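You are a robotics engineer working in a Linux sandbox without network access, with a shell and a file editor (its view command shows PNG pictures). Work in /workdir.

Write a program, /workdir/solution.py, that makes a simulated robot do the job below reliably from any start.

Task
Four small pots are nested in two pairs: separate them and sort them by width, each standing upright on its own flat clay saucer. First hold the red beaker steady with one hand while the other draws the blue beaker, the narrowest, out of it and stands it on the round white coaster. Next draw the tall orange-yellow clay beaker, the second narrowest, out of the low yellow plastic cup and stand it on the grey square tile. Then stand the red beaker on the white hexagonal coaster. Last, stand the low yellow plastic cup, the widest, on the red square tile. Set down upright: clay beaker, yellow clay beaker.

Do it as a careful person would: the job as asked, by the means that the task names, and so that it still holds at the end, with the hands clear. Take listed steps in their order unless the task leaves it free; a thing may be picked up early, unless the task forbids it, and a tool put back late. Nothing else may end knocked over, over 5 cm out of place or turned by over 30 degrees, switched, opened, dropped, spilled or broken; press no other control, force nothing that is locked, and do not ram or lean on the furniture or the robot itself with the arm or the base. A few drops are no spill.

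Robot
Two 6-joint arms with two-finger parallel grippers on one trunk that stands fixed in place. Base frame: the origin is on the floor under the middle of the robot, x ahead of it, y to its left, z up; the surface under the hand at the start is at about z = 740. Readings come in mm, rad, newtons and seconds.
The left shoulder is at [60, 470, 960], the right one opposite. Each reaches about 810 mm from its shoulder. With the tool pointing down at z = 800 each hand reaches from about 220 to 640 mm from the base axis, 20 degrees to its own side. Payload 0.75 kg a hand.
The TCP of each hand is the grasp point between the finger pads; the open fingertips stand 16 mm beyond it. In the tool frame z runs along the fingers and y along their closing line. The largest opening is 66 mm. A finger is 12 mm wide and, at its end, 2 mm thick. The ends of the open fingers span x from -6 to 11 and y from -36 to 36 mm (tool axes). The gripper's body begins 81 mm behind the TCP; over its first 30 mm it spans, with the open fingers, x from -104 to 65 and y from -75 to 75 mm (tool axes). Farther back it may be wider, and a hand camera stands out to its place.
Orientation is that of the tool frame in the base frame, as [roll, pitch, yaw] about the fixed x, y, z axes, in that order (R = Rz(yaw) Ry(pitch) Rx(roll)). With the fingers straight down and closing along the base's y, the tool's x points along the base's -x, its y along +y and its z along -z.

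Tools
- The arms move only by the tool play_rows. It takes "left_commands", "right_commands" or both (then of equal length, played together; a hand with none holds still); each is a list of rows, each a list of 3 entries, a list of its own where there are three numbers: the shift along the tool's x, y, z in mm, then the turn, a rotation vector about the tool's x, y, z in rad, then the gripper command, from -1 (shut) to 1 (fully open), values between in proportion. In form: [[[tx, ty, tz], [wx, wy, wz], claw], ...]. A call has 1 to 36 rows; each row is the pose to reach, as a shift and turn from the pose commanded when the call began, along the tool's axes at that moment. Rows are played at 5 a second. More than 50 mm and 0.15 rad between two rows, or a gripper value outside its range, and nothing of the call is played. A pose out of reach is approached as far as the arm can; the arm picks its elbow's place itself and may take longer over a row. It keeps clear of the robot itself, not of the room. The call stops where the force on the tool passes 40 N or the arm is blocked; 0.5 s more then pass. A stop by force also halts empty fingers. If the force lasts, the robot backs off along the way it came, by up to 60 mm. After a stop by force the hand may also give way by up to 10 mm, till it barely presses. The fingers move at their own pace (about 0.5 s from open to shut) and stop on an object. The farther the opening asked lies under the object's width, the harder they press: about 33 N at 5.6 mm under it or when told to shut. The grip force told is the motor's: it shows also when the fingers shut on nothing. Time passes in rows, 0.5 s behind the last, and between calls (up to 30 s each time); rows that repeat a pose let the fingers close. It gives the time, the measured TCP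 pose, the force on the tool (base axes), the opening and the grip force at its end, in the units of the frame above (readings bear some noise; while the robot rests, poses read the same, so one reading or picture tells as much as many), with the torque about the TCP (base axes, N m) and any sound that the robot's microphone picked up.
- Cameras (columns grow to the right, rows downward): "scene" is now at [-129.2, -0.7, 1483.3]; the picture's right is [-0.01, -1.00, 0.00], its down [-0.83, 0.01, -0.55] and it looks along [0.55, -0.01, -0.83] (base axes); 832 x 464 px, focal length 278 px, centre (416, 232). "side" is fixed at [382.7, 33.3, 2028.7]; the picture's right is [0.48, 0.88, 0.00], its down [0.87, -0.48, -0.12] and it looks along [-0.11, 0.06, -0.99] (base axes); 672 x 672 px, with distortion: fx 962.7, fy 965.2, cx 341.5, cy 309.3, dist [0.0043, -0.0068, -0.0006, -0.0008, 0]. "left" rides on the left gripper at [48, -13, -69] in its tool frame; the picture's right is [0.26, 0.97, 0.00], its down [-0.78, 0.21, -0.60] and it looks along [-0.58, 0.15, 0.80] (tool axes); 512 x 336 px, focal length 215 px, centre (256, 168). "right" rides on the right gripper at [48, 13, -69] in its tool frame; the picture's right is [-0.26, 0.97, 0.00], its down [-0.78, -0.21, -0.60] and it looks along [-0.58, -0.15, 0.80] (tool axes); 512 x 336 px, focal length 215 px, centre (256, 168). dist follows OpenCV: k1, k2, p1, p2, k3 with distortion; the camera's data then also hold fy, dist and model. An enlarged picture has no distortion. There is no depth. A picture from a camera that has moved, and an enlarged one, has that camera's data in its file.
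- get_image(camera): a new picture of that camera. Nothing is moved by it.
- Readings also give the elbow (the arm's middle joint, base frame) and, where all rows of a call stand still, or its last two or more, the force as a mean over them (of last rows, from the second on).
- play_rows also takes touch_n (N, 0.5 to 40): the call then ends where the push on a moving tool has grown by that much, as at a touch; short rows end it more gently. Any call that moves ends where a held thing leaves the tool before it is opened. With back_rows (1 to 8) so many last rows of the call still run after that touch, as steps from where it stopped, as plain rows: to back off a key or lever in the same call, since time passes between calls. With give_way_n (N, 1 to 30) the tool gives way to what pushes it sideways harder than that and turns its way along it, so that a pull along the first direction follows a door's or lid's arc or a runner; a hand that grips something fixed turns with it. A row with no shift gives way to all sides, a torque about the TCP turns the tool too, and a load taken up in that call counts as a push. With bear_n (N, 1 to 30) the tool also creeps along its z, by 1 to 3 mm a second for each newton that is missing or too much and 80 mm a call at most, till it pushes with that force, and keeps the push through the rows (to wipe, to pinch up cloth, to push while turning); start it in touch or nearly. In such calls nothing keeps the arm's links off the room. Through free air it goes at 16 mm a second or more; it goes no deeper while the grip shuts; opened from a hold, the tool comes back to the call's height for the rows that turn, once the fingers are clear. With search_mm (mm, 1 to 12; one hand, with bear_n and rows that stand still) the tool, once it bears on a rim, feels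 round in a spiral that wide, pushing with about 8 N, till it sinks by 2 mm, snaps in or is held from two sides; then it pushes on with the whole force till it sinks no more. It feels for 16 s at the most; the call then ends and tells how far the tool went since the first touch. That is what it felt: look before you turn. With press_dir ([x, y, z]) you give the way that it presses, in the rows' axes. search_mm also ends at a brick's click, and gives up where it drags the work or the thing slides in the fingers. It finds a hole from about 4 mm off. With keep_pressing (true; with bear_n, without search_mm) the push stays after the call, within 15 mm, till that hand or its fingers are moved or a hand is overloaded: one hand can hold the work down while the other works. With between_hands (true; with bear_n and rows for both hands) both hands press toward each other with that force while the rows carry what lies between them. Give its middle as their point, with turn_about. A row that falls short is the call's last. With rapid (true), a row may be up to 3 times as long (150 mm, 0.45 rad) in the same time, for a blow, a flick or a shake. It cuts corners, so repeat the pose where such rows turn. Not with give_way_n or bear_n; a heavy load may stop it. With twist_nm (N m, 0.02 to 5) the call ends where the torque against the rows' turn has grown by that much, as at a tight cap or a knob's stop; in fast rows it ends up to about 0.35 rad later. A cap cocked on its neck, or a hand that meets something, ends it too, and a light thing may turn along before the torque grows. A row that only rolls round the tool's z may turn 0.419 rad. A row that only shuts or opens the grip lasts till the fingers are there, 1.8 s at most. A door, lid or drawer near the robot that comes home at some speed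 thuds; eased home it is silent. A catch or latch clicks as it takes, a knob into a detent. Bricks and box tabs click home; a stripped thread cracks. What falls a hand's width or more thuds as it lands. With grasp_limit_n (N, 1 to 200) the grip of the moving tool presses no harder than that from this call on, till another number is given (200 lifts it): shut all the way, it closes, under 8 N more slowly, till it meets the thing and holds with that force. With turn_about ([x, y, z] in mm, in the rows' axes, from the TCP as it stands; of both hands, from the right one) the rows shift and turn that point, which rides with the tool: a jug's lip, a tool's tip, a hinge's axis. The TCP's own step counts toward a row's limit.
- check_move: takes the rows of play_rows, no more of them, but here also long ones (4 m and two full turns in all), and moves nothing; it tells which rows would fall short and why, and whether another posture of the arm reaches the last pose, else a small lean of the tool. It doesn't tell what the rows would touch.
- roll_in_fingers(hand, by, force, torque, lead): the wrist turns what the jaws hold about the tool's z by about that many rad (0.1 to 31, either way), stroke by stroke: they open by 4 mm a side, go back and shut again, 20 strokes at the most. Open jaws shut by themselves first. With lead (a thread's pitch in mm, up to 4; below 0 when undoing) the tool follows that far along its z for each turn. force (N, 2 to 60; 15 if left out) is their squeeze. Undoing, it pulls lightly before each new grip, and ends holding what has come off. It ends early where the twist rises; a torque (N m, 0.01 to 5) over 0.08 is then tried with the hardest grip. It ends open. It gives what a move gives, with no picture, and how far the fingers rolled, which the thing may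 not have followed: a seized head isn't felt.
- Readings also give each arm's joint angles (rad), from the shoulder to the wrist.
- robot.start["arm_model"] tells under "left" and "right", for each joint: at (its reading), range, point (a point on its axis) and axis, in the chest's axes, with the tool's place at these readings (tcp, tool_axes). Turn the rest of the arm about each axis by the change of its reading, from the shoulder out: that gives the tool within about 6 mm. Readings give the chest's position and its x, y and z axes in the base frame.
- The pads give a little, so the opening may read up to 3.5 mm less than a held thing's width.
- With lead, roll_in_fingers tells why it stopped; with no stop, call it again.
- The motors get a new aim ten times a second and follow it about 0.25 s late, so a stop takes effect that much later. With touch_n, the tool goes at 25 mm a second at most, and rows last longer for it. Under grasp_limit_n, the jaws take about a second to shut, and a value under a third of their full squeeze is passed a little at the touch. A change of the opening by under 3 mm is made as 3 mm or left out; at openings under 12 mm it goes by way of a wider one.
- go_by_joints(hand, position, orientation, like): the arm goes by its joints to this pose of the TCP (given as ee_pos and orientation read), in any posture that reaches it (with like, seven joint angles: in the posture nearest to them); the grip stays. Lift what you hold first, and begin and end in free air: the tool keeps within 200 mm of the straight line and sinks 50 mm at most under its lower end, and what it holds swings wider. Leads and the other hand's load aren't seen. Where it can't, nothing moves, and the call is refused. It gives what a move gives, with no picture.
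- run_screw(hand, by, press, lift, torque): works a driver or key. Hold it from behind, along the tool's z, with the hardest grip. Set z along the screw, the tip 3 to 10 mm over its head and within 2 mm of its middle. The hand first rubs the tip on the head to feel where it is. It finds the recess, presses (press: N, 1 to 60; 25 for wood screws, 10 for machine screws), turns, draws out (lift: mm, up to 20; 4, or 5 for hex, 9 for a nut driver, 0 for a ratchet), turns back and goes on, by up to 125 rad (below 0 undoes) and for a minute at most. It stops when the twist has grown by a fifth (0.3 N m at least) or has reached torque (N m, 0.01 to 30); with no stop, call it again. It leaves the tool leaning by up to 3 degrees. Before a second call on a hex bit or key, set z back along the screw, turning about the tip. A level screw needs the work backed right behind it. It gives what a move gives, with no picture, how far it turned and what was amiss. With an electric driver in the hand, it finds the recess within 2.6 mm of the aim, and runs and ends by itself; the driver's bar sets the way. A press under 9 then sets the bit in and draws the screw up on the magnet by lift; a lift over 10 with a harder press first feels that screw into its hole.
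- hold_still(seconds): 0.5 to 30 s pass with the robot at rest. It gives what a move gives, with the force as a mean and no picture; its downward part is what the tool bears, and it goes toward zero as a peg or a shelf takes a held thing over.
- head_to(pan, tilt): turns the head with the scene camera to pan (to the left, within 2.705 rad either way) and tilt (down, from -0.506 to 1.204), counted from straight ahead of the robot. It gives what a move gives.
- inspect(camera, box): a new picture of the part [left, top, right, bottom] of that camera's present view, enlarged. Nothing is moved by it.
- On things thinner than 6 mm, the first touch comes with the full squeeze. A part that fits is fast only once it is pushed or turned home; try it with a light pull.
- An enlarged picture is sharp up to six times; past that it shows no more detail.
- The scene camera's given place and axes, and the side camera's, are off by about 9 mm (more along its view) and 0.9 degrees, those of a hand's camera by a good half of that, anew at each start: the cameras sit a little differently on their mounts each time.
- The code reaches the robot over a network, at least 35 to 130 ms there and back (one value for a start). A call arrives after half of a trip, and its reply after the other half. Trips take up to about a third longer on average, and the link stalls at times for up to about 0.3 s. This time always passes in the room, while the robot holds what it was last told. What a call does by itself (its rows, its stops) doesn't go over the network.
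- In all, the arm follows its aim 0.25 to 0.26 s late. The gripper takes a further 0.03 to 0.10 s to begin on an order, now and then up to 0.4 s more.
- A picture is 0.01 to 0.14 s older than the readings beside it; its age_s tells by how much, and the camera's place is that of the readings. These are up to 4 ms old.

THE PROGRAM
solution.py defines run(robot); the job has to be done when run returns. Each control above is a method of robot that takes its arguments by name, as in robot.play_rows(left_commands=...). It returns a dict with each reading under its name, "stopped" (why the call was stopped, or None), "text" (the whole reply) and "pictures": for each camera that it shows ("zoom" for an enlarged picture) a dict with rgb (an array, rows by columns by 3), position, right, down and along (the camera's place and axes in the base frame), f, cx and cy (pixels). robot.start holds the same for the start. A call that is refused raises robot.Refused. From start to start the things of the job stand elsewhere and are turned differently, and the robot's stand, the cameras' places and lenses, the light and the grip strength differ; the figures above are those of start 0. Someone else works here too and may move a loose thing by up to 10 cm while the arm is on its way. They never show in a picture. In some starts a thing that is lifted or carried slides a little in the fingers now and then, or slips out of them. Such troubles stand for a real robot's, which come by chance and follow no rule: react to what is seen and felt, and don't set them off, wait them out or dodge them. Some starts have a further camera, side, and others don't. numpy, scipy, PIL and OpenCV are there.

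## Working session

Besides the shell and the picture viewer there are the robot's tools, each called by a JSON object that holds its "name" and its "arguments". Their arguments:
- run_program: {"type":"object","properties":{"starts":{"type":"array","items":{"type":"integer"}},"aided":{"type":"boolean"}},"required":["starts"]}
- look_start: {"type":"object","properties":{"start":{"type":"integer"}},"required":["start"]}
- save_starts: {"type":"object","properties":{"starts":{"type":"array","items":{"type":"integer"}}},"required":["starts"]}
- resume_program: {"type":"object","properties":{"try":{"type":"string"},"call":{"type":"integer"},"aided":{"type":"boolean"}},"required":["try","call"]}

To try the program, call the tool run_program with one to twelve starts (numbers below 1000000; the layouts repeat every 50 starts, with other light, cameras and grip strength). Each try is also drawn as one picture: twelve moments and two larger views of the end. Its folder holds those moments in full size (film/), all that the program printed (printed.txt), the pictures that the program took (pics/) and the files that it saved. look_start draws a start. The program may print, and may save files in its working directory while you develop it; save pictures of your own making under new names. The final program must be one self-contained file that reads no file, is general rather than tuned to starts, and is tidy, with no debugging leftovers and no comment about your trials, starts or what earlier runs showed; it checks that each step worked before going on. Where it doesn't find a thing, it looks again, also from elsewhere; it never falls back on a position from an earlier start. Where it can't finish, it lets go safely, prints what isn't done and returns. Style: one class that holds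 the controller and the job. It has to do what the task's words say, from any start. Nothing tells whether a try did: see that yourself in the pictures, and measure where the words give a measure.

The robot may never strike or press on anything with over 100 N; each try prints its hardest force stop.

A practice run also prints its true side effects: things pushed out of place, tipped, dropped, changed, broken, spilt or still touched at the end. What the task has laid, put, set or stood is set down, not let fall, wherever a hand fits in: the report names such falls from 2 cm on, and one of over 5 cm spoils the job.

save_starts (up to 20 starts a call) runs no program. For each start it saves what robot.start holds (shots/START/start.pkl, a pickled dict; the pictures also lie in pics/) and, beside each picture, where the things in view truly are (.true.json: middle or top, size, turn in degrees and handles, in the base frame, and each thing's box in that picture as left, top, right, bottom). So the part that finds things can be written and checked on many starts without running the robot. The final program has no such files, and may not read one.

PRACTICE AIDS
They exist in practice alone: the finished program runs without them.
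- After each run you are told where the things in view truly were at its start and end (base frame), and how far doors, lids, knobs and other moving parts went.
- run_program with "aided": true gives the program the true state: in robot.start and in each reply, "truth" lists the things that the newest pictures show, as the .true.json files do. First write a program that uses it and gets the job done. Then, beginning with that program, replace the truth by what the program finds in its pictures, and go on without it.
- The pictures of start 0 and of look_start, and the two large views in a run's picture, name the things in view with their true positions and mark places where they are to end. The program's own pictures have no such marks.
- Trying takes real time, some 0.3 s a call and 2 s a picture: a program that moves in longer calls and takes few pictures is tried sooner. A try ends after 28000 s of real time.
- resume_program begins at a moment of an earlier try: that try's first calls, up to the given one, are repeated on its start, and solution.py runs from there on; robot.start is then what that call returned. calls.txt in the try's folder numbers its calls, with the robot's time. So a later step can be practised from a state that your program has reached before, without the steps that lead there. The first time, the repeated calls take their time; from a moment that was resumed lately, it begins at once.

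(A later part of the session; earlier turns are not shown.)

{"name": "run_program", "arguments": {"starts": [100,104,105,106,109,110,112,114,115,117,118,119], "aided": true}}

```text
start 100: the program ran to its end; ended at 380 s after 259 calls; force stops 0; side effects: none; picture: runs/015_start100/film.png
truly, at the start (base frame, mm): red clay beaker middle [319.0, 190.0, 767.0], turned -90.0 degrees; blue clay beaker middle [320.0, 190.0, 781.0], turned -90.0 degrees; round clay coaster middle [378.0, 378.0, 743.0], turned -129.0 degrees; yellow clay beaker middle [320.0, -10.0, 775.0], turned -90.0 degrees; damp clay tile middle [343.0, -140.0, 743.0], turned 91.0 degrees; hexagonal clay coaster middle [446.0, 125.0, 743.0], turned 88.0 degrees; yellow slip cup middle [320.0, -10.0, 756.0], turned -90.0 degrees; red clay ornament middle [331.0, 92.0, 743.0], turned 123.0 degrees; dry clay vase middle [555.0, 30.0, 780.0], turned -90.0 degrees; wheel speed dial middle [595.0, 330.0, 794.0], turned to 0.0 degrees (shut 0.0, open 120.0); kitchen scale tare button middle [534.0, 485.0, 759.0], slid to -0.0 (shut 0.0, open 2.0); lump of soft clay middle [570.0, -215.0, 766.0]; wheel head middle [700.0, 330.0, 838.0], turned to 0.0 degrees (shut 0.0, open 180.0); damp clay cup middle [640.0, 185.0, 774.0], turned -90.0 degrees; ware board middle [595.0, 105.0, 744.0], turned -90.0 degrees; mini pottery wheel middle [670.0, 330.0, 787.0], turned -90.0 degrees
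truly, at the end (base frame, mm): red clay beaker middle [446.0, 126.0, 773.0], turned -83.0 degrees; blue clay beaker middle [379.0, 378.0, 782.0], turned -93.0 degrees; round clay coaster middle [378.0, 378.0, 743.0], turned -129.0 degrees; yellow clay beaker middle [344.0, -139.0, 778.0], turned -100.0 degrees; damp clay tile middle [343.0, -140.0, 743.0], turned 91.0 degrees; hexagonal clay coaster middle [446.0, 125.0, 743.0], turned 88.0 degrees; yellow slip cup middle [331.0, 91.0, 763.0], turned -80.0 degrees; red clay ornament middle [331.0, 92.0, 743.0], turned 123.0 degrees; kitchen scale tare button middle [534.0, 485.0, 759.0], slid to -0.0 (shut 0.0, open 2.0); wheel speed dial middle [595.0, 330.0, 794.0], turned to 0.0 degrees (shut 0.0, open 120.0); sanding sponge middle [593.0, -577.0, 753.0]; lump of soft clay middle [570.0, -215.0, 766.0]; kitchen scale middle [620.0, 540.0, 749.0], turned -90.0 degrees; wheel head middle [700.0, 330.0, 838.0], turned to 0.0 degrees (shut 0.0, open 180.0); canvas board middle [595.0, -220.0, 746.0], turned -90.0 degrees; mini pottery wheel middle [670.0, 330.0, 787.0], turned -90.0 degrees
truly, parts that move: wheel speed dial turns from 0 (shut) to 120 (open) degrees: 0 at the start, 0 to 0 on the way, 0 at the end; kitchen scale tare button slides from 0 (shut) to 2 (open) mm: -0 at the start, -0 to -0 on the way, -0 at the end; wheel head turns from 0 (shut) to 180 (open) degrees: 0 at the start, 0 to 0 on the way, 0 at the end; top drawer slides from 0 (shut) to 304 (open) mm: 0 at the start, 0 to 0 on the way, 0 at the end
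the yellow plastic cup is no longer where it was

start 104: the program ran to its end; ended at 354 s after 242 calls; force stops 0; side effects: none; picture: runs/015_start104/film.png
truly, at the start (base frame, mm): red clay beaker middle [269.0, 140.0, 767.0], turned -90.0 degrees; blue clay beaker middle [270.0, 140.0, 781.0], turned -90.0 degrees; round clay coaster middle [421.0, 276.0, 743.0], turned 11.0 degrees; yellow clay beaker middle [270.0, -60.0, 775.0], turned -90.0 degrees; damp clay tile middle [369.0, -212.0, 743.0], turned -172.0 degrees; hexagonal clay coaster middle [398.0, 96.0, 743.0], turned -82.0 degrees; yellow slip cup middle [270.0, -60.0, 756.0], turned -90.0 degrees; red clay ornament middle [345.0, -27.0, 743.0], turned 94.0 degrees; dry clay vase middle [505.0, -20.0, 780.0], turned -90.0 degrees; lump of soft clay middle [520.0, -265.0, 766.0]; canvas board middle [545.0, -270.0, 746.0], turned -90.0 degrees; wheel speed dial middle [545.0, 280.0, 794.0], turned to 0.0 degrees (shut 0.0, open 120.0); unpainted clay star middle [598.0, -26.0, 752.0], turned -90.0 degrees; ware board middle [545.0, 55.0, 744.0], turned -90.0 degrees; clay roller middle [605.0, -270.0, 765.0], turned -90.0 degrees; damp clay bowl middle [592.0, 50.0, 762.0], turned -90.0 degrees
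truly, at the end (base frame, mm): red clay beaker middle [397.0, 96.0, 773.0], turned -40.0 degrees; blue clay beaker middle [421.0, 275.0, 782.0], turned -61.0 degrees; round clay coaster middle [421.0, 276.0, 743.0], turned 11.0 degrees; yellow clay beaker middle [368.0, -210.0, 778.0], turned -101.0 degrees; damp clay tile middle [369.0, -212.0, 743.0], turned -172.0 degrees; hexagonal clay coaster middle [398.0, 96.0, 743.0], turned -82.0 degrees; yellow slip cup middle [345.0, -28.0, 763.0], turned -100.0 degrees; red clay ornament middle [345.0, -27.0, 743.0], turned 94.0 degrees; kitchen scale tare button middle [484.0, 435.0, 759.0], slid to -0.0 (shut 0.0, open 2.0); wheel speed dial middle [545.0, 280.0, 794.0], turned to 0.0 degrees (shut 0.0, open 120.0); lump of soft clay middle [520.0, -265.0, 766.0]; kitchen scale middle [570.0, 490.0, 749.0], turned -90.0 degrees; canvas board middle [545.0, -270.0, 746.0], turned -90.0 degrees; sanding sponge middle [543.0, -627.0, 753.0]; wheel head middle [650.0, 280.0, 838.0], turned to 0.0 degrees (shut 0.0, open 180.0); mini pottery wheel middle [620.0, 280.0, 787.0], turned -90.0 degrees
truly, parts that move: wheel speed dial turns from 0 (shut) to 120 (open) degrees: 0 at the start, 0 to 0 on the way, 0 at the end; wheel head turns from 0 (shut) to 180 (open) degrees: 0 at the start, 0 to 0 on the way, 0 at the end; kitchen scale tare button slides from 0 (shut) to 2 (open) mm: -0 at the start, -0 to -0 on the way, -0 at the end

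start 105: the program ran to its end; ended at 374 s after 259 calls; force stops 0; side effects: none; picture: runs/015_start105/film.png
truly, at the start (base frame, mm): red clay beaker middle [319.0, 190.0, 767.0], turned -90.0 degrees; blue clay beaker middle [320.0, 189.0, 781.0], turned -90.0 degrees; round clay coaster middle [444.0, 300.0, 743.0], turned 90.0 degrees; yellow clay beaker middle [320.0, -10.0, 775.0], turned -90.0 degrees; damp clay tile middle [278.0, -112.0, 743.0], turned -52.0 degrees; hexagonal clay coaster middle [434.0, 141.0, 743.0], turned -164.0 degrees; yellow slip cup middle [320.0, -10.0, 756.0], turned -90.0 degrees; red clay ornament middle [333.0, 90.0, 743.0], turned -139.0 degrees; dry clay vase middle [555.0, 30.0, 780.0], turned -90.0 degrees; lump of soft clay middle [570.0, -216.0, 766.0]; ware board middle [595.0, 105.0, 744.0], turned -90.0 degrees; unpainted clay star middle [648.0, 24.0, 752.0], turned -90.0 degrees; damp clay bowl middle [642.0, 100.0, 762.0], turned -90.0 degrees; canvas board middle [595.0, -220.0, 746.0], turned -90.0 degrees; wheel speed dial middle [595.0, 330.0, 794.0], turned to 0.0 degrees (shut 0.0, open 120.0); damp clay cup middle [640.0, 185.0, 774.0], turned -90.0 degrees
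truly, at the end (base frame, mm): red clay beaker middle [432.0, 141.0, 773.0], turned -118.0 degrees; blue clay beaker middle [444.0, 300.0, 782.0], turned -50.0 degrees; round clay coaster middle [444.0, 300.0, 743.0], turned 90.0 degrees; yellow clay beaker middle [278.0, -110.0, 778.0], turned -101.0 degrees; damp clay tile middle [278.0, -112.0, 743.0], turned -52.0 degrees; hexagonal clay coaster middle [434.0, 141.0, 743.0], turned -164.0 degrees; yellow slip cup middle [333.0, 88.0, 763.0], turned -70.0 degrees; red clay ornament middle [333.0, 90.0, 743.0], turned -139.0 degrees; kitchen scale tare button middle [534.0, 485.0, 759.0], slid to -0.0 (shut 0.0, open 2.0); wheel speed dial middle [595.0, 330.0, 794.0], turned to 0.0 degrees (shut 0.0, open 120.0); sanding sponge middle [592.0, -578.0, 753.0]; lump of soft clay middle [570.0, -216.0, 766.0]; kitchen scale middle [620.0, 540.0, 749.0], turned -90.0 degrees; wheel head middle [700.0, 330.0, 838.0], turned to 0.0 degrees (shut 0.0, open 180.0); canvas board middle [595.0, -220.0, 746.0], turned -90.0 degrees; mini pottery wheel middle [670.0, 330.0, 787.0], turned -90.0 degrees
truly, parts that move: wheel speed dial turns from 0 (shut) to 120 (open) degrees: 0 at the start, 0 to 0 on the way, 0 at the end; kitchen scale tare button slides from 0 (shut) to 2 (open) mm: -0 at the start, -0 to -0 on the way, -0 at the end; wheel head turns from 0 (shut) to 180 (open) degrees: 0 at the start, 0 to 0 on the way, 0 at the end; top drawer slides from 0 (shut) to 304 (open) mm: 0 at the start, 0 to 0 on the way, 0 at the end
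the red beaker is no longer where it was

start 106: the program ran to its end; ended at 234 s after 128 calls; force stops 0; side effects: none; picture: runs/015_start106/film.png
truly, at the start (base frame, mm): red clay beaker middle [369.0, 190.0, 767.0], turned -90.0 degrees; blue clay beaker middle [370.0, 189.0, 781.0], turned -90.0 degrees; round clay coaster middle [402.0, 291.0, 743.0], turned -76.0 degrees; yellow clay beaker middle [370.0, -10.0, 775.0], turned -90.0 degrees; damp clay tile middle [353.0, -94.0, 743.0], turned -86.0 degrees; hexagonal clay coaster middle [517.0, 160.0, 743.0], turned -90.0 degrees; yellow slip cup middle [370.0, -10.0, 756.0], turned -90.0 degrees; red clay ornament middle [387.0, 109.0, 743.0], turned -98.0 degrees; dry clay vase middle [605.0, 30.0, 780.0], turned -90.0 degrees; wheel speed dial middle [645.0, 330.0, 794.0], turned to 0.0 degrees (shut 0.0, open 120.0)
truly, at the end (base frame, mm): red clay beaker middle [369.0, 190.0, 767.0], turned -90.0 degrees; blue clay beaker middle [370.0, 189.0, 781.0], turned -90.0 degrees; round clay coaster middle [402.0, 291.0, 743.0], turned -76.0 degrees; yellow clay beaker middle [370.0, -10.0, 775.0], turned -90.0 degrees; damp clay tile middle [353.0, -94.0, 743.0], turned -86.0 degrees; hexagonal clay coaster middle [517.0, 160.0, 743.0], turned -90.0 degrees; yellow slip cup middle [370.0, -10.0, 756.0], turned -90.0 degrees; red clay ornament middle [387.0, 109.0, 743.0], turned -98.0 degrees; kitchen scale tare button middle [584.0, 485.0, 759.0], slid to -0.0 (shut 0.0, open 2.0); wheel speed dial middle [645.0, 330.0, 794.0], turned to 0.0 degrees (shut 0.0, open 120.0); sanding sponge middle [642.0, -578.0, 753.0]; lump of soft clay middle [620.0, -216.0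, 766.0]; kitchen scale middle [670.0, 540.0, 749.0], turned -90.0 degrees
truly, parts that move: wheel speed dial turns from 0 (shut) to 120 (open) degrees: 0 at the start, 0 to 0 on the way, 0 at the end; kitchen scale tare button slides from 0 (shut) to 2 (open) mm: -0 at the start, -0 to -0 on the way, -0 at the end; wheel head turns from 0 (shut) to 180 (open) degrees: 0 at the start, 0 to 0 on the way, 0 at the end
the left hand could not be calibrated
the left hand could not be calibrated
the left hand could not be calibrated
the left hand could not be calibrated
the left hand could not be calibrated
the left hand could not be calibrated
Not done: the blue beaker is not on the round white coaster.
Not done: the orange-yellow clay beaker is not on the grey square tile.
Not done: the red beaker is not on the white hexagonal coaster.
Not done: the yellow plastic cup is not on the red square tile.

start 109: the program ran to its end; ended at 349 s after 242 calls; force stops 0; side effects: none; picture: runs/015_start109/film.png
truly, at the start (base frame, mm): red clay beaker middle [369.0, 140.0, 767.0], turned -90.0 degrees; blue clay beaker middle [370.0, 140.0, 781.0], turned -90.0 degrees; round clay coaster middle [551.0, 283.0, 743.0], turned -5.0 degrees; yellow clay beaker middle [370.0, -60.0, 775.0], turned -90.0 degrees; damp clay tile middle [383.0, -197.0, 743.0], turned -73.0 degrees; hexagonal clay coaster middle [449.0, 118.0, 743.0], turned -95.0 degrees; yellow slip cup middle [370.0, -60.0, 756.0], turned -90.0 degrees; red clay ornament middle [509.0, -117.0, 743.0], turned -84.0 degrees; wheel speed dial middle [645.0, 280.0, 794.0], turned to 0.0 degrees (shut 0.0, open 120.0); dry clay vase middle [605.0, -20.0, 780.0], turned -90.0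 degrees; lump of soft clay middle [620.0, -265.0, 766.0]; damp clay cup middle [690.0, 135.0, 774.0], turned -90.0 degrees; ware board middle [645.0, 55.0, 744.0], turned -90.0 degrees; kitchen scale tare button middle [584.0, 435.0, 759.0], slid to -0.0 (shut 0.0, open 2.0); wheel head middle [750.0, 280.0, 838.0], turned to 0.0 degrees (shut 0.0, open 180.0); damp clay bowl middle [692.0, 50.0, 762.0], turned -90.0 degrees
truly, at the end (base frame, mm): red clay beaker middle [449.0, 119.0, 773.0], turned -90.0 degrees; blue clay beaker middle [551.0, 282.0, 782.0], turned -62.0 degrees; round clay coaster middle [551.0, 283.0, 743.0], turned -5.0 degrees; yellow clay beaker middle [386.0, -196.0, 778.0], turned -101.0 degrees; damp clay tile middle [383.0, -197.0, 743.0], turned -73.0 degrees; hexagonal clay coaster middle [449.0, 118.0, 743.0], turned -95.0 degrees; yellow slip cup middle [513.0, -117.0, 763.0], turned -90.0 degrees; red clay ornament middle [509.0, -117.0, 743.0], turned -84.0 degrees; kitchen scale tare button middle [584.0, 435.0, 759.0], slid to -0.0 (shut 0.0, open 2.0); wheel speed dial middle [645.0, 280.0, 794.0], turned to 0.0 degrees (shut 0.0, open 120.0); lump of soft clay middle [620.0, -265.0, 766.0]; kitchen scale middle [670.0, 490.0, 749.0], turned -90.0 degrees; canvas board middle [645.0, -270.0, 746.0], turned -90.0 degrees; sanding sponge middle [643.0, -627.0, 753.0]
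truly, parts that move: wheel speed dial turns from 0 (shut) to 120 (open) degrees: 0 at the start, 0 to 0 on the way, 0 at the end; kitchen scale tare button slides from 0 (shut) to 2 (open) mm: -0 at the start, -0 to -0 on the way, -0 at the end; wheel head turns from 0 (shut) to 180 (open) degrees: 0 at the start, 0 to 0 on the way, 0 at the end; top drawer slides from 0 (shut) to 304 (open) mm: 0 at the start, 0 to 0 on the way, 0 at the end

start 110: the program ran to its end; ended at 335 s after 234 calls; force stops 0; side effects: none; picture: runs/015_start110/film.png
truly, at the start (base frame, mm): red clay beaker middle [319.0, 140.0, 767.0], turned -90.0 degrees; blue clay beaker middle [320.0, 140.0, 781.0], turned -90.0 degrees; round clay coaster middle [463.0, 229.0, 743.0], turned 59.0 degrees; yellow clay beaker middle [320.0, -60.0, 775.0], turned -90.0 degrees; damp clay tile middle [338.0, -203.0, 743.0], turned 27.0 degrees; hexagonal clay coaster middle [406.0, 90.0, 743.0], turned 68.0 degrees; yellow slip cup middle [320.0, -60.0, 756.0], turned -90.0 degrees; red clay ornament middle [428.0, -37.0, 743.0], turned -5.0 degrees; wheel speed dial middle [595.0, 280.0, 794.0], turned to 0.0 degrees (shut 0.0, open 120.0); dry clay vase middle [555.0, -20.0, 780.0], turned -90.0 degrees; damp clay cup middle [640.0, 135.0, 774.0], turned -90.0 degrees; ware board middle [595.0, 55.0, 744.0], turned -90.0 degrees; wheel head middle [700.0, 280.0, 838.0], turned to 0.0 degrees (shut 0.0, open 180.0); mini pottery wheel middle [670.0, 280.0, 787.0], turned -90.0 degrees; damp clay bowl middle [642.0, 50.0, 762.0], turned -90.0 degrees; lump of soft clay middle [570.0, -265.0, 766.0]
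truly, at the end (base frame, mm): red clay beaker middle [405.0, 92.0, 773.0], turned -69.0 degrees; blue clay beaker middle [462.0, 228.0, 782.0], turned -70.0 degrees; round clay coaster middle [463.0, 229.0, 743.0], turned 59.0 degrees; yellow clay beaker middle [339.0, -202.0, 778.0], turned -101.0 degrees; damp clay tile middle [338.0, -203.0, 743.0], turned 27.0 degrees; hexagonal clay coaster middle [406.0, 90.0, 743.0], turned 68.0 degrees; yellow slip cup middle [430.0, -37.0, 763.0], turned -91.0 degrees; red clay ornament middle [428.0, -37.0, 743.0], turned -5.0 degrees; kitchen scale tare button middle [534.0, 435.0, 759.0], slid to -0.0 (shut 0.0, open 2.0); wheel speed dial middle [595.0, 280.0, 794.0], turned to 0.0 degrees (shut 0.0, open 120.0); lump of soft clay middle [570.0, -265.0, 766.0]; kitchen scale middle [620.0, 490.0, 749.0], turned -90.0 degrees; canvas board middle [595.0, -270.0, 746.0], turned -90.0 degrees; sanding sponge middle [593.0, -627.0, 753.0]; wheel head middle [700.0, 280.0, 838.0], turned to 0.0 degrees (shut 0.0, open 180.0); clay roller middle [655.0, -270.0, 765.0], turned -90.0 degrees
truly, parts that move: wheel speed dial turns from 0 (shut) to 120 (open) degrees: 0 at the start, 0 to 0 on the way, 0 at the end; wheel head turns from 0 (shut) to 180 (open) degrees: 0 at the start, 0 to 0 on the way, 0 at the end; kitchen scale tare button slides from 0 (shut) to 2 (open) mm: -0 at the start, -0 to -0 on the way, -0 at the end; top drawer slides from 0 (shut) to 304 (open) mm: 0 at the start, 0 to 0 on the way, 0 at the end

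start 112: the program ran to its end; ended at 352 s after 240 calls; force stops 0; side effects: none; picture: runs/015_start112/film.png
truly, at the start (base frame, mm): red clay beaker middle [319.0, 90.0, 767.0], turned -90.0 degrees; blue clay beaker middle [320.0, 90.0, 781.0], turned -90.0 degrees; round clay coaster middle [451.0, 239.0, 743.0], turned 135.0 degrees; yellow clay beaker middle [320.0, -110.0, 775.0], turned -90.0 degrees; damp clay tile middle [399.0, -225.0, 743.0], turned 30.0 degrees; hexagonal clay coaster middle [444.0, 35.0, 743.0], turned -83.0 degrees; yellow slip cup middle [320.0, -110.0, 756.0], turned -90.0 degrees; red clay ornament middle [326.0, 7.0, 743.0], turned -148.0 degrees; dry clay vase middle [555.0, -70.0, 780.0], turned -90.0 degrees; wheel speed dial middle [595.0, 230.0, 794.0], turned to 0.0 degrees (shut 0.0, open 120.0); ware board middle [595.0, 5.0, 744.0], turned -90.0 degrees; lump of soft clay middle [570.0, -315.0, 766.0]; damp clay cup middle [640.0, 85.0, 774.0], turned -90.0 degrees; unpainted clay star middle [648.0, -76.0, 752.0], turned -90.0 degrees; damp clay bowl middle [642.0, 0.0, 762.0], turned -90.0 degrees; canvas board middle [595.0, -320.0, 746.0], turned -90.0 degrees
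truly, at the end (base frame, mm): red clay beaker middle [443.0, 35.0, 773.0], turned -98.0 degrees; blue clay beaker middle [448.0, 238.0, 782.0], turned -69.0 degrees; round clay coaster middle [451.0, 239.0, 743.0], turned 135.0 degrees; yellow clay beaker middle [399.0, -223.0, 778.0], turned -100.0 degrees; damp clay tile middle [399.0, -225.0, 743.0], turned 30.0 degrees; hexagonal clay coaster middle [444.0, 35.0, 743.0], turned -83.0 degrees; yellow slip cup middle [326.0, 7.0, 763.0], turned -79.0 degrees; red clay ornament middle [326.0, 7.0, 743.0], turned -148.0 degrees; kitchen scale tare button middle [534.0, 385.0, 759.0], slid to -0.0 (shut 0.0, open 2.0); lump of soft clay middle [570.0, -315.0, 766.0]; kitchen scale middle [620.0, 440.0, 749.0], turned -90.0 degrees; canvas board middle [595.0, -320.0, 746.0], turned -90.0 degrees; wheel speed dial middle [595.0, 230.0, 794.0], turned to 0.0 degrees (shut 0.0, open 120.0); clay roller middle [655.0, -320.0, 765.0], turned -90.0 degrees; sanding sponge middle [593.0, -677.0, 753.0]
truly, parts that move: wheel speed dial turns from 0 (shut) to 120 (open) degrees: 0 at the start, 0 to 0 on the way, 0 at the end; wheel head turns from 0 (shut) to 180 (open) degrees: 0 at the start, 0 to 0 on the way, 0 at the end; kitchen scale tare button slides from 0 (shut) to 2 (open) mm: -0 at the start, -0 to -0 on the way, -0 at the end
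the red beaker is no longer where it was

start 114: the program ran to its end; ended at 359 s after 258 calls; force stops 0; side effects: none; picture: runs/015_start114/film.png
truly, at the start (base frame, mm): red clay beaker middle [319.0, 90.0, 767.0], turned -90.0 degrees; blue clay beaker middle [320.0, 89.0, 781.0], turned -90.0 degrees; round clay coaster middle [467.0, 270.0, 743.0], turned -95.0 degrees; yellow clay beaker middle [320.0, -110.0, 775.0], turned -90.0 degrees; damp clay tile middle [415.0, -297.0, 743.0], turned 56.0 degrees; hexagonal clay coaster middle [459.0, 29.0, 743.0], turned 165.0 degrees; yellow slip cup middle [320.0, -110.0, 756.0], turned -90.0 degrees; red clay ornament middle [467.0, -116.0, 743.0], turned -164.0 degrees; dry clay vase middle [555.0, -70.0, 780.0], turned -90.0 degrees; lump of soft clay middle [570.0, -316.0, 766.0]; canvas board middle [595.0, -320.0, 746.0], turned -90.0 degrees; wheel speed dial middle [595.0, 230.0, 794.0], turned to 0.0 degrees (shut 0.0, open 120.0); unpainted clay star middle [648.0, -76.0, 752.0], turned -90.0 degrees; ware board middle [595.0, 5.0, 744.0], turned -90.0 degrees; clay roller middle [655.0, -320.0, 765.0], turned -90.0 degrees; damp clay bowl middle [642.0, 0.0, 762.0], turned -90.0 degrees
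truly, at the end (base frame, mm): red clay beaker middle [457.0, 28.0, 773.0], turned -89.0 degrees; blue clay beaker middle [467.0, 269.0, 782.0], turned -70.0 degrees; round clay coaster middle [467.0, 270.0, 743.0], turned -95.0 degrees; yellow clay beaker middle [415.0, -296.0, 778.0], turned -120.0 degrees; damp clay tile middle [415.0, -297.0, 743.0], turned 56.0 degrees; hexagonal clay coaster middle [459.0, 29.0, 743.0], turned 165.0 degrees; yellow slip cup middle [469.0, -116.0, 763.0], turned -92.0 degrees; red clay ornament middle [467.0, -116.0, 743.0], turned -164.0 degrees; kitchen scale tare button middle [534.0, 385.0, 759.0], slid to -0.0 (shut 0.0, open 2.0); lump of soft clay middle [570.0, -316.0, 766.0]; canvas board middle [595.0, -320.0, 746.0], turned -90.0 degrees; kitchen scale middle [620.0, 440.0, 749.0], turned -90.0 degrees; wheel speed dial middle [595.0, 230.0, 794.0], turned to 0.0 degrees (shut 0.0, open 120.0); clay roller middle [655.0, -320.0, 765.0], turned -90.0 degrees; sanding sponge middle [592.0, -678.0, 753.0]; wheel head middle [700.0, 230.0, 838.0], turned to 0.0 degrees (shut 0.0, open 180.0)
truly, parts that move: wheel speed dial turns from 0 (shut) to 120 (open) degrees: 0 at the start, 0 to 0 on the way, 0 at the end; kitchen scale tare button slides from 0 (shut) to 2 (open) mm: -0 at the start, -0 to -0 on the way, -0 at the end; wheel head turns from 0 (shut) to 180 (open) degrees: 0 at the start, 0 to 0 on the way, 0 at the end
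the red beaker is no longer where it was

start 115: the program ran to its end; ended at 449 s after 291 calls; force stops 0; side effects: none; picture: runs/015_start115/film.png
truly, at the start (base frame, mm): red clay beaker middle [369.0, 190.0, 767.0], turned -90.0 degrees; blue clay beaker middle [370.0, 189.0, 781.0], turned -90.0 degrees; round clay coaster middle [410.0, 342.0, 743.0], turned 157.0 degrees; yellow clay beaker middle [370.0, -10.0, 775.0], turned -90.0 degrees; damp clay tile middle [462.0, -158.0, 743.0], turned -104.0 degrees; hexagonal clay coaster middle [500.0, 139.0, 743.0], turned 141.0 degrees; yellow slip cup middle [370.0, -10.0, 756.0], turned -90.0 degrees; red clay ornament middle [515.0, -13.0, 743.0], turned -84.0 degrees; dry clay vase middle [605.0, 30.0, 780.0], turned -90.0 degrees; wheel speed dial middle [645.0, 330.0, 794.0], turned to 0.0 degrees (shut 0.0, open 120.0); ware board middle [645.0, 105.0, 744.0], turned -90.0 degrees; damp clay cup middle [690.0, 185.0, 774.0], turned -90.0 degrees; lump of soft clay middle [620.0, -216.0, 766.0]; damp clay bowl middle [692.0, 100.0, 762.0], turned -90.0 degrees; kitchen scale tare button middle [584.0, 485.0, 759.0], slid to -0.0 (shut 0.0, open 2.0); wheel head middle [750.0, 330.0, 838.0], turned to 0.0 degrees (shut 0.0, open 180.0)
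truly, at the end (base frame, mm): red clay beaker middle [497.0, 138.0, 773.0], turned -80.0 degrees; blue clay beaker middle [408.0, 341.0, 782.0], turned -81.0 degrees; round clay coaster middle [410.0, 342.0, 743.0], turned 157.0 degrees; yellow clay beaker middle [460.0, -157.0, 778.0], turned -99.0 degrees; damp clay tile middle [462.0, -158.0, 743.0], turned -104.0 degrees; hexagonal clay coaster middle [500.0, 139.0, 743.0], turned 141.0 degrees; yellow slip cup middle [325.0, 28.0, 756.0], turned 1.0 degrees; red clay ornament middle [515.0, -13.0, 743.0], turned -84.0 degrees; kitchen scale tare button middle [584.0, 485.0, 759.0], slid to -0.0 (shut 0.0, open 2.0); wheel speed dial middle [645.0, 330.0, 794.0], turned to 0.0 degrees (shut 0.0, open 120.0); sanding sponge middle [642.0, -578.0, 753.0]; lump of soft clay middle [620.0, -216.0, 766.0]; kitchen scale middle [670.0, 540.0, 749.0], turned -90.0 degrees
truly, parts that move: wheel speed dial turns from 0 (shut) to 120 (open) degrees: 0 at the start, 0 to 0 on the way, 0 at the end; kitchen scale tare button slides from 0 (shut) to 2 (open) mm: -0 at the start, -0 to -0 on the way, -0 at the end; wheel head turns from 0 (shut) to 180 (open) degrees: 0 at the start, 0 to 0 on the way, 0 at the end; top drawer slides from 0 (shut) to 304 (open) mm: 0 at the start, 0 to 0 on the way, 0 at the end
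the orange-yellow clay beaker is no longer where it was
the orange-yellow clay beaker is no longer where it was
the orange-yellow clay beaker is no longer where it was
the orange-yellow clay beaker is no longer where it was
the orange-yellow clay beaker is no longer where it was
the orange-yellow clay beaker is no longer where it was
Not done: the orange-yellow clay beaker is not on the grey square tile.
Not done: the yellow plastic cup is not on the red square tile.

start 117: the program ran to its end; ended at 329 s after 235 calls; force stops 0; side effects: none; picture: runs/015_start117/film.png
truly, at the start (base frame, mm): red clay beaker middle [369.0, 90.0, 767.0], turned -90.0 degrees; blue clay beaker middle [370.0, 90.0, 781.0], turned -90.0 degrees; round clay coaster middle [421.0, 232.0, 743.0], turned -91.0 degrees; yellow clay beaker middle [370.0, -110.0, 775.0], turned -90.0 degrees; damp clay tile middle [497.0, -177.0, 743.0], turned 144.0 degrees; hexagonal clay coaster middle [363.0, 5.0, 743.0], turned 2.0 degrees; yellow slip cup middle [370.0, -110.0, 756.0], turned -90.0 degrees; red clay ornament middle [517.0, -16.0, 743.0], turned 78.0 degrees; wheel speed dial middle [645.0, 230.0, 794.0], turned to 0.0 degrees (shut 0.0, open 120.0); dry clay vase middle [605.0, -70.0, 780.0], turned -90.0 degrees
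truly, at the end (base frame, mm): red clay beaker middle [364.0, 6.0, 773.0], turned -89.0 degrees; blue clay beaker middle [421.0, 231.0, 782.0], turned -107.0 degrees; round clay coaster middle [421.0, 232.0, 743.0], turned -91.0 degrees; yellow clay beaker middle [496.0, -176.0, 778.0], turned -101.0 degrees; damp clay tile middle [497.0, -177.0, 743.0], turned 144.0 degrees; hexagonal clay coaster middle [363.0, 5.0, 743.0], turned 2.0 degrees; yellow slip cup middle [520.0, -13.0, 763.0], turned -148.0 degrees; red clay ornament middle [517.0, -16.0, 743.0], turned 78.0 degrees; kitchen scale tare button middle [584.0, 385.0, 759.0], slid to -0.0 (shut 0.0, open 2.0); lump of soft clay middle [620.0, -315.0, 766.0]; canvas board middle [645.0, -320.0, 746.0], turned -90.0 degrees; kitchen scale middle [670.0, 440.0, 749.0], turned -90.0 degrees; wheel speed dial middle [645.0, 230.0, 794.0], turned to 0.0 degrees (shut 0.0, open 120.0)
truly, parts that move: wheel speed dial turns from 0 (shut) to 120 (open) degrees: 0 at the start, 0 to 0 on the way, 0 at the end; kitchen scale tare button slides from 0 (shut) to 2 (open) mm: -0 at the start, -0 to -0 on the way, -0 at the end; wheel head turns from 0 (shut) to 180 (open) degrees: 0 at the start, 0 to 0 on the way, 0 at the end; top drawer slides from 0 (shut) to 304 (open) mm: 0 at the start, 0 to 0 on the way, 0 at the end

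start 118: the program ran to its end; ended at 332 s after 236 calls; force stops 0; side effects: none; picture: runs/015_start118/film.png
truly, at the start (base frame, mm): red clay beaker middle [319.0, 190.0, 767.0], turned -90.0 degrees; blue clay beaker middle [320.0, 190.0, 781.0], turned -90.0 degrees; round clay coaster middle [438.0, 348.0, 743.0], turned -178.0 degrees; yellow clay beaker middle [320.0, -10.0, 775.0], turned -90.0 degrees; damp clay tile middle [411.0, -120.0, 743.0], turned 69.0 degrees; hexagonal clay coaster middle [466.0, 150.0, 743.0], turned -87.0 degrees; yellow slip cup middle [320.0, -10.0, 756.0], turned -90.0 degrees; red clay ornament middle [422.0, 18.0, 743.0], turned 10.0 degrees; dry clay vase middle [555.0, 30.0, 780.0], turned -90.0 degrees; wheel speed dial middle [595.0, 330.0, 794.0], turned to 0.0 degrees (shut 0.0, open 120.0); lump of soft clay middle [570.0, -215.0, 766.0]; wheel head middle [700.0, 330.0, 838.0], turned to 0.0 degrees (shut 0.0, open 180.0); damp clay cup middle [640.0, 185.0, 774.0], turned -90.0 degrees; kitchen scale tare button middle [534.0, 485.0, 759.0], slid to -0.0 (shut 0.0, open 2.0); mini pottery wheel middle [670.0, 330.0, 787.0], turned -90.0 degrees; ware board middle [595.0, 105.0, 744.0], turned -90.0 degrees
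truly, at the end (base frame, mm): red clay beaker middle [464.0, 150.0, 773.0], turned -80.0 degrees; blue clay beaker middle [437.0, 348.0, 782.0], turned -60.0 degrees; round clay coaster middle [438.0, 348.0, 743.0], turned -178.0 degrees; yellow clay beaker middle [411.0, -120.0, 778.0], turned -100.0 degrees; damp clay tile middle [411.0, -120.0, 743.0], turned 69.0 degrees; hexagonal clay coaster middle [466.0, 150.0, 743.0], turned -87.0 degrees; yellow slip cup middle [424.0, 17.0, 763.0], turned -80.0 degrees; red clay ornament middle [422.0, 18.0, 743.0], turned 10.0 degrees; kitchen scale tare button middle [534.0, 485.0, 759.0], slid to -0.0 (shut 0.0, open 2.0); wheel speed dial middle [595.0, 330.0, 794.0], turned to 0.0 degrees (shut 0.0, open 120.0); sanding sponge middle [593.0, -577.0, 753.0]; lump of soft clay middle [570.0, -215.0, 766.0]; kitchen scale middle [620.0, 540.0, 749.0], turned -90.0 degrees; wheel head middle [700.0, 330.0, 838.0], turned to 0.0 degrees (shut 0.0, open 180.0); canvas board middle [595.0, -220.0, 746.0], turned -90.0 degrees; mini pottery wheel middle [670.0, 330.0, 787.0], turned -90.0 degrees
truly, parts that move: wheel speed dial turns from 0 (shut) to 120 (open) degrees: 0 at the start, 0 to 0 on the way, 0 at the end; wheel head turns from 0 (shut) to 180 (open) degrees: 0 at the start, 0 to 0 on the way, 0 at the end; kitchen scale tare button slides from 0 (shut) to 2 (open) mm: -0 at the start, -0 to -0 on the way, -0 at the end; top drawer slides from 0 (shut) to 304 (open) mm: 0 at the start, 0 to 0 on the way, 0 at the end

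start 119: the program ran to its end; ended at 334 s after 231 calls; force stops 0; side effects: none; picture: runs/015_start119/film.png
truly, at the start (base frame, mm): red clay beaker middle [319.0, 190.0, 767.0], turned -90.0 degrees; blue clay beaker middle [320.0, 190.0, 781.0], turned -90.0 degrees; round clay coaster middle [307.0, 284.0, 743.0], turned 52.0 degrees; yellow clay beaker middle [320.0, -10.0, 775.0], turned -90.0 degrees; damp clay tile middle [344.0, -167.0, 743.0], turned 30.0 degrees; hexagonal clay coaster middle [416.0, 91.0, 743.0], turned -57.0 degrees; yellow slip cup middle [320.0, -10.0, 756.0], turned -90.0 degrees; red clay ornament middle [299.0, 93.0, 743.0], turned -97.0 degrees; wheel speed dial middle [595.0, 330.0, 794.0], turned to 0.0 degrees (shut 0.0, open 120.0); kitchen scale tare button middle [534.0, 485.0, 759.0], slid to -0.0 (shut 0.0, open 2.0); dry clay vase middle [555.0, 30.0, 780.0], turned -90.0 degrees; wheel head middle [700.0, 330.0, 838.0], turned to 0.0 degrees (shut 0.0, open 180.0); mini pottery wheel middle [670.0, 330.0, 787.0], turned -90.0 degrees; damp clay cup middle [640.0, 185.0, 774.0], turned -90.0 degrees; lump of soft clay middle [570.0, -215.0, 766.0]; kitchen scale middle [620.0, 540.0, 749.0], turned -90.0 degrees
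truly, at the end (base frame, mm): red clay beaker middle [415.0, 94.0, 773.0], turned -120.0 degrees; blue clay beaker middle [307.0, 284.0, 782.0], turned -100.0 degrees; round clay coaster middle [307.0, 284.0, 743.0], turned 52.0 degrees; yellow clay beaker middle [343.0, -167.0, 778.0], turned -110.0 degrees; damp clay tile middle [344.0, -167.0, 743.0], turned 30.0 degrees; hexagonal clay coaster middle [416.0, 91.0, 743.0], turned -57.0 degrees; yellow slip cup middle [301.0, 93.0, 763.0], turned -111.0 degrees; red clay ornament middle [299.0, 93.0, 743.0], turned -97.0 degrees; kitchen scale tare button middle [534.0, 485.0, 759.0], slid to -0.0 (shut 0.0, open 2.0); wheel speed dial middle [595.0, 330.0, 794.0], turned to 0.0 degrees (shut 0.0, open 120.0); sanding sponge middle [593.0, -577.0, 753.0]; kitchen scale middle [620.0, 540.0, 749.0], turned -90.0 degrees; lump of soft clay middle [570.0, -215.0, 766.0]; wheel head middle [700.0, 330.0, 838.0], turned to 0.0 degrees (shut 0.0, open 180.0); mini pottery wheel middle [670.0, 330.0, 787.0], turned -90.0 degrees; canvas board middle [595.0, -220.0, 746.0], turned -90.0 degrees
truly, parts that move: wheel speed dial turns from 0 (shut) to 120 (open) degrees: 0 at the start, 0 to 0 on the way, 0 at the end; kitchen scale tare button slides from 0 (shut) to 2 (open) mm: -0 at the start, -0 to -0 on the way, -0 at the end; wheel head turns from 0 (shut) to 180 (open) degrees: 0 at the start, 0 to 0 on the way, 0 at the end; top drawer slides from 0 (shut) to 304 (open) mm: 0 at the start, 0 to 0 on the way, 0 at the end
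```

```bash
cd /workdir; cat devtail.py; ls runs/015_start106 runs/015_start106/pics | head -60; head -60 runs/015_start106/log.txt
```

```text
# ======================= dev tail =======================
import pickle, traceback
NM = {'red': 'red clay beaker', 'blue': 'blue clay beaker', 'orange': 'yellow clay beaker', 'yellow': 'yellow slip cup',
      'round': 'round clay coaster', 'hexagon': 'hexagonal clay coaster', 'grey': 'damp clay tile', 'tile': 'red clay ornament'}
np.set_printoptions(suppress=True, linewidth=200)


class Spy:
    def __init__(s, robot):
        s.robot, s.start, s.Refused, s.calls, s.truth, s.clock = robot, robot.start, robot.Refused, [], {}, 0
        s.note(robot.start)

    def note(s, r):
        for t in r.get('truth') or []:
            s.truth[t['name']] = t
        s.clock = r.get('clock', s.clock)

    def __getattr__(s, name):
        def call(**kw):
            try:
                r = getattr(s.robot, name)(**kw)
            except s.Refused as e:
                s.calls.append((name, kw, str(e)))
                raise
            s.calls.append((name, kw, r))
            s.note(r)
            return r
        return call


def instrument(P, spy, out):
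    def log(*a):
        out.write(f'[{len(spy.calls)} {spy.clock:.0f}s] ' + ' '.join(str(x) for x in a) + '\n')
        out.flush()

    def err(n, pose):
        t = spy.truth.get(NM[n])
        if t is None:
            return ''
        mid = place(pose, [0, 0, height(n) / 2 if n in POTS else 3.5])
        return f"err {(mid - t['centre']).round(1)} tilt {np.degrees(np.arccos(min(pose[2, 2], 1))):.1f}/{t.get('tilt', 0)}"

    def wrap(name, before=None, after=None):
        if not hasattr(P, name):
            return
        f = getattr(P, name)

        def g(*a, **k):
            if before:
                before(*a, **k)
            r = f(*a, **k)
            if after:
                after(r, *a, **k)
            return r
        setattr(P, name, g)

    def d(st):
        z = st.tool[:3, 2]
        return f"{st.hand} h{np.degrees(np.arctan2(z[1], z[0])):.0f} t{np.degrees(np.arccos(-z[2])):.0f} c{st.cost:.1f}"

    last = {}
    wrap('fit', after=lambda r, n, *a, **k: (last.update(r=r), last.setdefault('all', []).append(r)))
    wrap('move', after=lambda r, h, *p, **k: log('  move', h, p[-1][:3, 3].round(), 'off', (P.tool(h)[:3, 3] - p[-1][:3, 3]).round(1),
         np.degrees(np.linalg.norm(turn_between(P.tool(h), p[-1]))).round(1), 'F', P.readings[h + '_ft_force']))
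    wrap('settle', before=lambda *a: last.update(n=len(spy.calls)), after=lambda r, h, p, *a, **k: len(spy.calls) > last['n'] and log('  settle', h, len(spy.calls) - last['n'], 'off(tool)', ((P.tool(h)[:3, 3] - p[:3, 3]) @ p[:3, :3]).round(1)))
    wrap('hand_view', before=lambda h: last.update(t=P.tool(h)),
         after=lambda r, h: log('  view', h, r.matched, (P.tool(h)[:3, 3] - last['t'][:3, 3]).round(1)))
    wrap('match_fingers', after=lambda r, h, v: log('fingers', h, r, P.calibration[MOUNT[h]][:3].round(1)))
    wrap('track', after=lambda r, n, v, *a: len(v) > 1 and log('  track', n, r, f"shown {last['r'].shown:.2f} sup {last['r'].support:.2f}", err(n, last['r'].pose)))
    wrap('update', after=lambda r, *a: log('update', *[f'\n      {n} {p[:3, 3].round()} {err(n, p)}' for n, p in P.poses.items()]))
    wrap('measure_load', before=lambda *a: last.update(all=[]), after=lambda r, h, *a: last.update(r=max(last['all'], key=lambda r: r.support)) or log(len(last['all']) * ' ' if len(last['all']) == 1 else 'MULTI', '  load', P.arms[h].load, f"shown {last['r'].shown:.2f} sup {last['r'].support:.2f}",
         err(P.arms[h].load, last['r'].pose), 'in hand', P.arms[h].grip[:3, 3].round(1), 'foot z', P.poses[P.arms[h].load][2, 3].round(1)))
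    wrap('set_fingers', after=lambda r, h, o, **k: log('  fingers', h, o, P.readings[h + '_width'], P.readings[h + '_gripper_force']))
    wrap('plan', after=lambda p, n, *a: log('PLAN', n, p.cost < np.inf and f"{p.cost:.1f} {d(p.take)} > {d(p.leave)} " + (d(p.hold) if p.hold else '')))
    wrap('hollowness', after=lambda r, n, p, v: log('  hollow', n, round(r, 3), p[:3, 2].round(2)))
    wrap('adopt', before=lambda n, r, v: last.update(r=r), after=lambda _, n, r, v: len(v) > 1 and np.abs(r.nudge * v[0].doubt).max() > 1 and log('  nudge', (r.nudge * v[0].doubt).round(1)))
    wrap('fit_resting', after=lambda r, n, *a, **k: last.update(r=r))
    import builtins
    globals()['print'] = lambda *a: (log('PRINT', *a), builtins.print(str(a[0])[-110:]))
    for name in ('grasp', 'lift', 'set_down', 'examine', 'detour', 'rescue', 'survey', 'calibrate'):
        wrap(name, before=lambda *a, name=name, **k: log(name.upper(), *[x for x in a if isinstance(x, str)]))
    return log


FAULT = ''


def inject(P, log):
    """dev only: rehearse the recovery by letting a pot go in mid-carry"""
    rng = np.random.default_rng(int(abs(sum(P.readings['left_ee_pos']) * 10)) + len(FAULT))
    carry, todo = P.carry, {n for n in POTS if n in FAULT}

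    if 'any' in FAULT:
        todo = set(rng.choice(list(POTS), 2, replace=False, p=[.35, .35, .2, .1]))

    def faulty(hand, tool):
        arm = P.arms[hand]
        if arm.load not in todo:
            return carry(hand, tool)
        todo.remove(arm.load)
        start = P.tool(hand)
        p = blend(start, shifted(tool, UP * (start[2, 3] - tool[2, 3])), rng.uniform(0.15, 0.7))
        if 'tip' in FAULT:
            p = shifted(p, UP * 15) @ make_pose(0, about_y(rng.choice([-0.6, 0.0, 0.3])) @ turn([rng.choice([-0.6, 0.6]), 0, 0]))
        P.move(hand, shifted(start, UP * 15), p)
        P.set_fingers(hand, OPEN)
        P.set_fingers(hand, 0)
        log('FAULT drop', arm.load)
        raise Trouble('dropped on purpose')
    P.carry = faulty


def run(robot):
    spy = Spy(robot)
    P = PotSorter(spy)
    log = instrument(P, spy, open('log.txt', 'w'))
    if FAULT:
        inject(P, log)
    try:
        P.work()
    except Exception:
        log(traceback.format_exc())
        print(traceback.format_exc()[-300:])
    pickle.dump((robot.start, spy.calls), open('log.pkl', 'wb'))
runs/015_start106:
calls.txt
film
film.png
log.pkl
log.txt
pics
printed.txt
solution.py

runs/015_start106/pics:
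000_left.json
000_left.png
000_right.json
000_right.png
000_scene.json
000_scene.png
000_side.json
000_side.png
005_scene.json
005_scene.png
006_zoom.json
006_zoom.png
007_zoom.json
007_zoom.png
008_zoom.json
008_zoom.png
009_zoom.json
009_zoom.png
011_left.json
011_left.png
014_left.json
014_left.png
016_left.json
016_left.png
019_left.json
019_left.png
021_left.json
021_left.png
024_left.json
024_left.png
026_left.json
026_left.png
030_scene.json
030_scene.png
031_zoom.json
031_zoom.png
032_zoom.json
032_zoom.png
033_zoom.json
033_zoom.png
034_zoom.json
034_zoom.png
036_left.json
036_left.png
039_left.json
039_left.png
041_left.json
041_left.png
044_left.json
[1 3s]   move left [333. 429. 997.] off [ 0.7 -0.5 -3.8] 0.6 F [3.3, -1.0, -2.2]
[2 8s]   move right [ 333. -429.  997.] off [-0.5 -0.8 -3.3] 0.7 F [8.0, 2.0, 2.4]
[2 8s] CALIBRATE
[9 14s]   move left [343. 240. 907.] off [1.2 0.5 1.1] 0.5 F [-1.8, 1.7, -1.9]
[10 14s]   view left False [0. 0. 0.]
[11 20s]   move left [380. 189. 908.] off [-2.1  0.7  0.1] 0.3 F [-1.1, -0.1, -1.5]
[12 20s]   view left False [0. 0. 0.]
[13 23s]   move left [339. 121. 907.] off [ 1.5 -0.3 -2.1] 0.6 F [3.3, -4.4, -0.9]
[14 23s]   view left False [0. 0. 0.]
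[15 29s]   move left [403. 171. 907.] off [-0.5  1.5  2.1] 0.5 F [-1.4, 2.5, -1.6]
[16 29s]   view left False [0. 0. 0.]
[17 33s]   move left [333. 179. 907.] off [ 1.  -1.4 -0.6] 0.3 F [6.0, -7.0, 0.3]
[18 33s]   view left False [0. 0. 0.]
[19 37s]   move left [421. 259. 907.] off [-3.4  1.2 -1. ] 0.4 F [-7.7, 4.2, -4.5]
[20 37s]   view left False [0. 0. 0.]
[21 41s]   move left [301. 140. 908.] off [2.5 0.1 1.3] 0.6 F [-4.1, 8.1, -3.9]
[22 41s]   view left False [0. 0. 0.]
[22 41s] PRINT the left hand could not be calibrated
[23 46s]   move left [333. 429. 997.] off [-2.5 -2.2 -5.3] 1.2 F [-5.8, 0.2, -8.1]
[23 46s] CALIBRATE
[30 52s]   move left [343. 240. 907.] off [2.5 4.1 1.6] 0.6 F [-1.4, 1.5, -1.0]
[31 52s]   view left False [0. 0. 0.]
[32 57s]   move left [380. 189. 908.] off [ 0.3 -2.2  0.1] 0.2 F [-5.0, 2.4, -3.8]
[33 57s]   view left False [0. 0. 0.]
[34 61s]   move left [339. 121. 907.] off [ 2.1  0.9 -1.5] 0.3 F [4.9, -6.7, 0.0]
[35 61s]   view left False [0. 0. 0.]
[36 66s]   move left [403. 171. 907.] off [-2.2  0.3  1.6] 0.3 F [0.2, 1.6, -0.8]
[37 66s]   view left False [0. 0. 0.]
[38 71s]   move left [333. 179. 907.] off [ 1.5 -1.1 -1.5] 0.2 F [1.5, -0.9, -3.1]
[39 71s]   view left False [0. 0. 0.]
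[40 75s]   move left [421. 259. 907.] off [-1.5  0.2  1. ] 0.3 F [2.9, -1.5, 0.6]
[41 75s]   view left False [0. 0. 0.]
[42 79s]   move left [301. 140. 908.] off [0.1 2.8 0. ] 0.3 F [-5.5, 9.5, -4.5]
[43 79s]   view left False [0. 0. 0.]
[43 79s] PRINT the left hand could not be calibrated
[44 84s]   move left [333. 429. 997.] off [-1.1 -2.7 -2.2] 0.6 F [2.4, 1.1, -0.1]
[44 84s] CALIBRATE
[51 89s]   move left [343. 240. 907.] off [2.2 1.5 1.8] 0.7 F [2.5, -1.1, 1.0]
[52 89s]   view left False [0. 0. 0.]
[53 95s]   move left [380. 189. 908.] off [-1.4  0.1 -1.4] 0.4 F [-4.4, 1.1, -2.4]
[54 95s]   view left False [0. 0. 0.]
[55 98s]   move left [339. 121. 907.] off [ 1.5 -1.2 -2.2] 0.5 F [0.2, -1.3, -3.8]
[56 98s]   view left False [0. 0. 0.]
[57 104s]   move left [403. 171. 907.] off [-0.4  1.   2.1] 0.6 F [-10.7, 9.4, -4.9]
[58 104s]   view left False [0. 0. 0.]
[59 108s]   move left [333. 179. 907.] off [ 0.2  0.3 -2. ] 0.3 F [2.4, -0.8, -3.7]
[60 108s]   view left False [0. 0. 0.]
[61 112s]   move left [421. 259. 907.] off [-0.7 -0.6  2.2] 0.4 F [-8.5, 4.0, -4.3]
[62 112s]   view left False [0. 0. 0.]
[63 117s]   move left [301. 140. 908.] off [ 1.8  0.7 -2.4] 0.5 F [-5.0, 9.1, -4.1]
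[64 117s]   view left False [0. 0. 0.]
[64 117s] PRINT the left hand could not be calibrated
[65 121s]   move left [333. 429. 997.] off [-1.7 -1.6 -4.5] 0.8 F [2.1, 0.0, -2.3]
[65 121s] CALIBRATE
[72 127s]   move left [343. 240. 907.] off [1.4 2.2 2.3] 0.7 F [-1.6, 1.0, -1.4]
[73 127s]   view left False [0. 0. 0.]
[74 132s]   move left [380. 189. 908.] off [-1.  -0.9  0.3] 0.4 F [1.8, -1.1, -0.1]
[75 132s]   view left False [0. 0. 0.]
[76 136s]   move left [339. 121. 907.] off [-0.2  0.4 -2. ] 0.6 F [0.9, -3.2, -2.1]
[77 136s]   view left False [0. 0. 0.]
```

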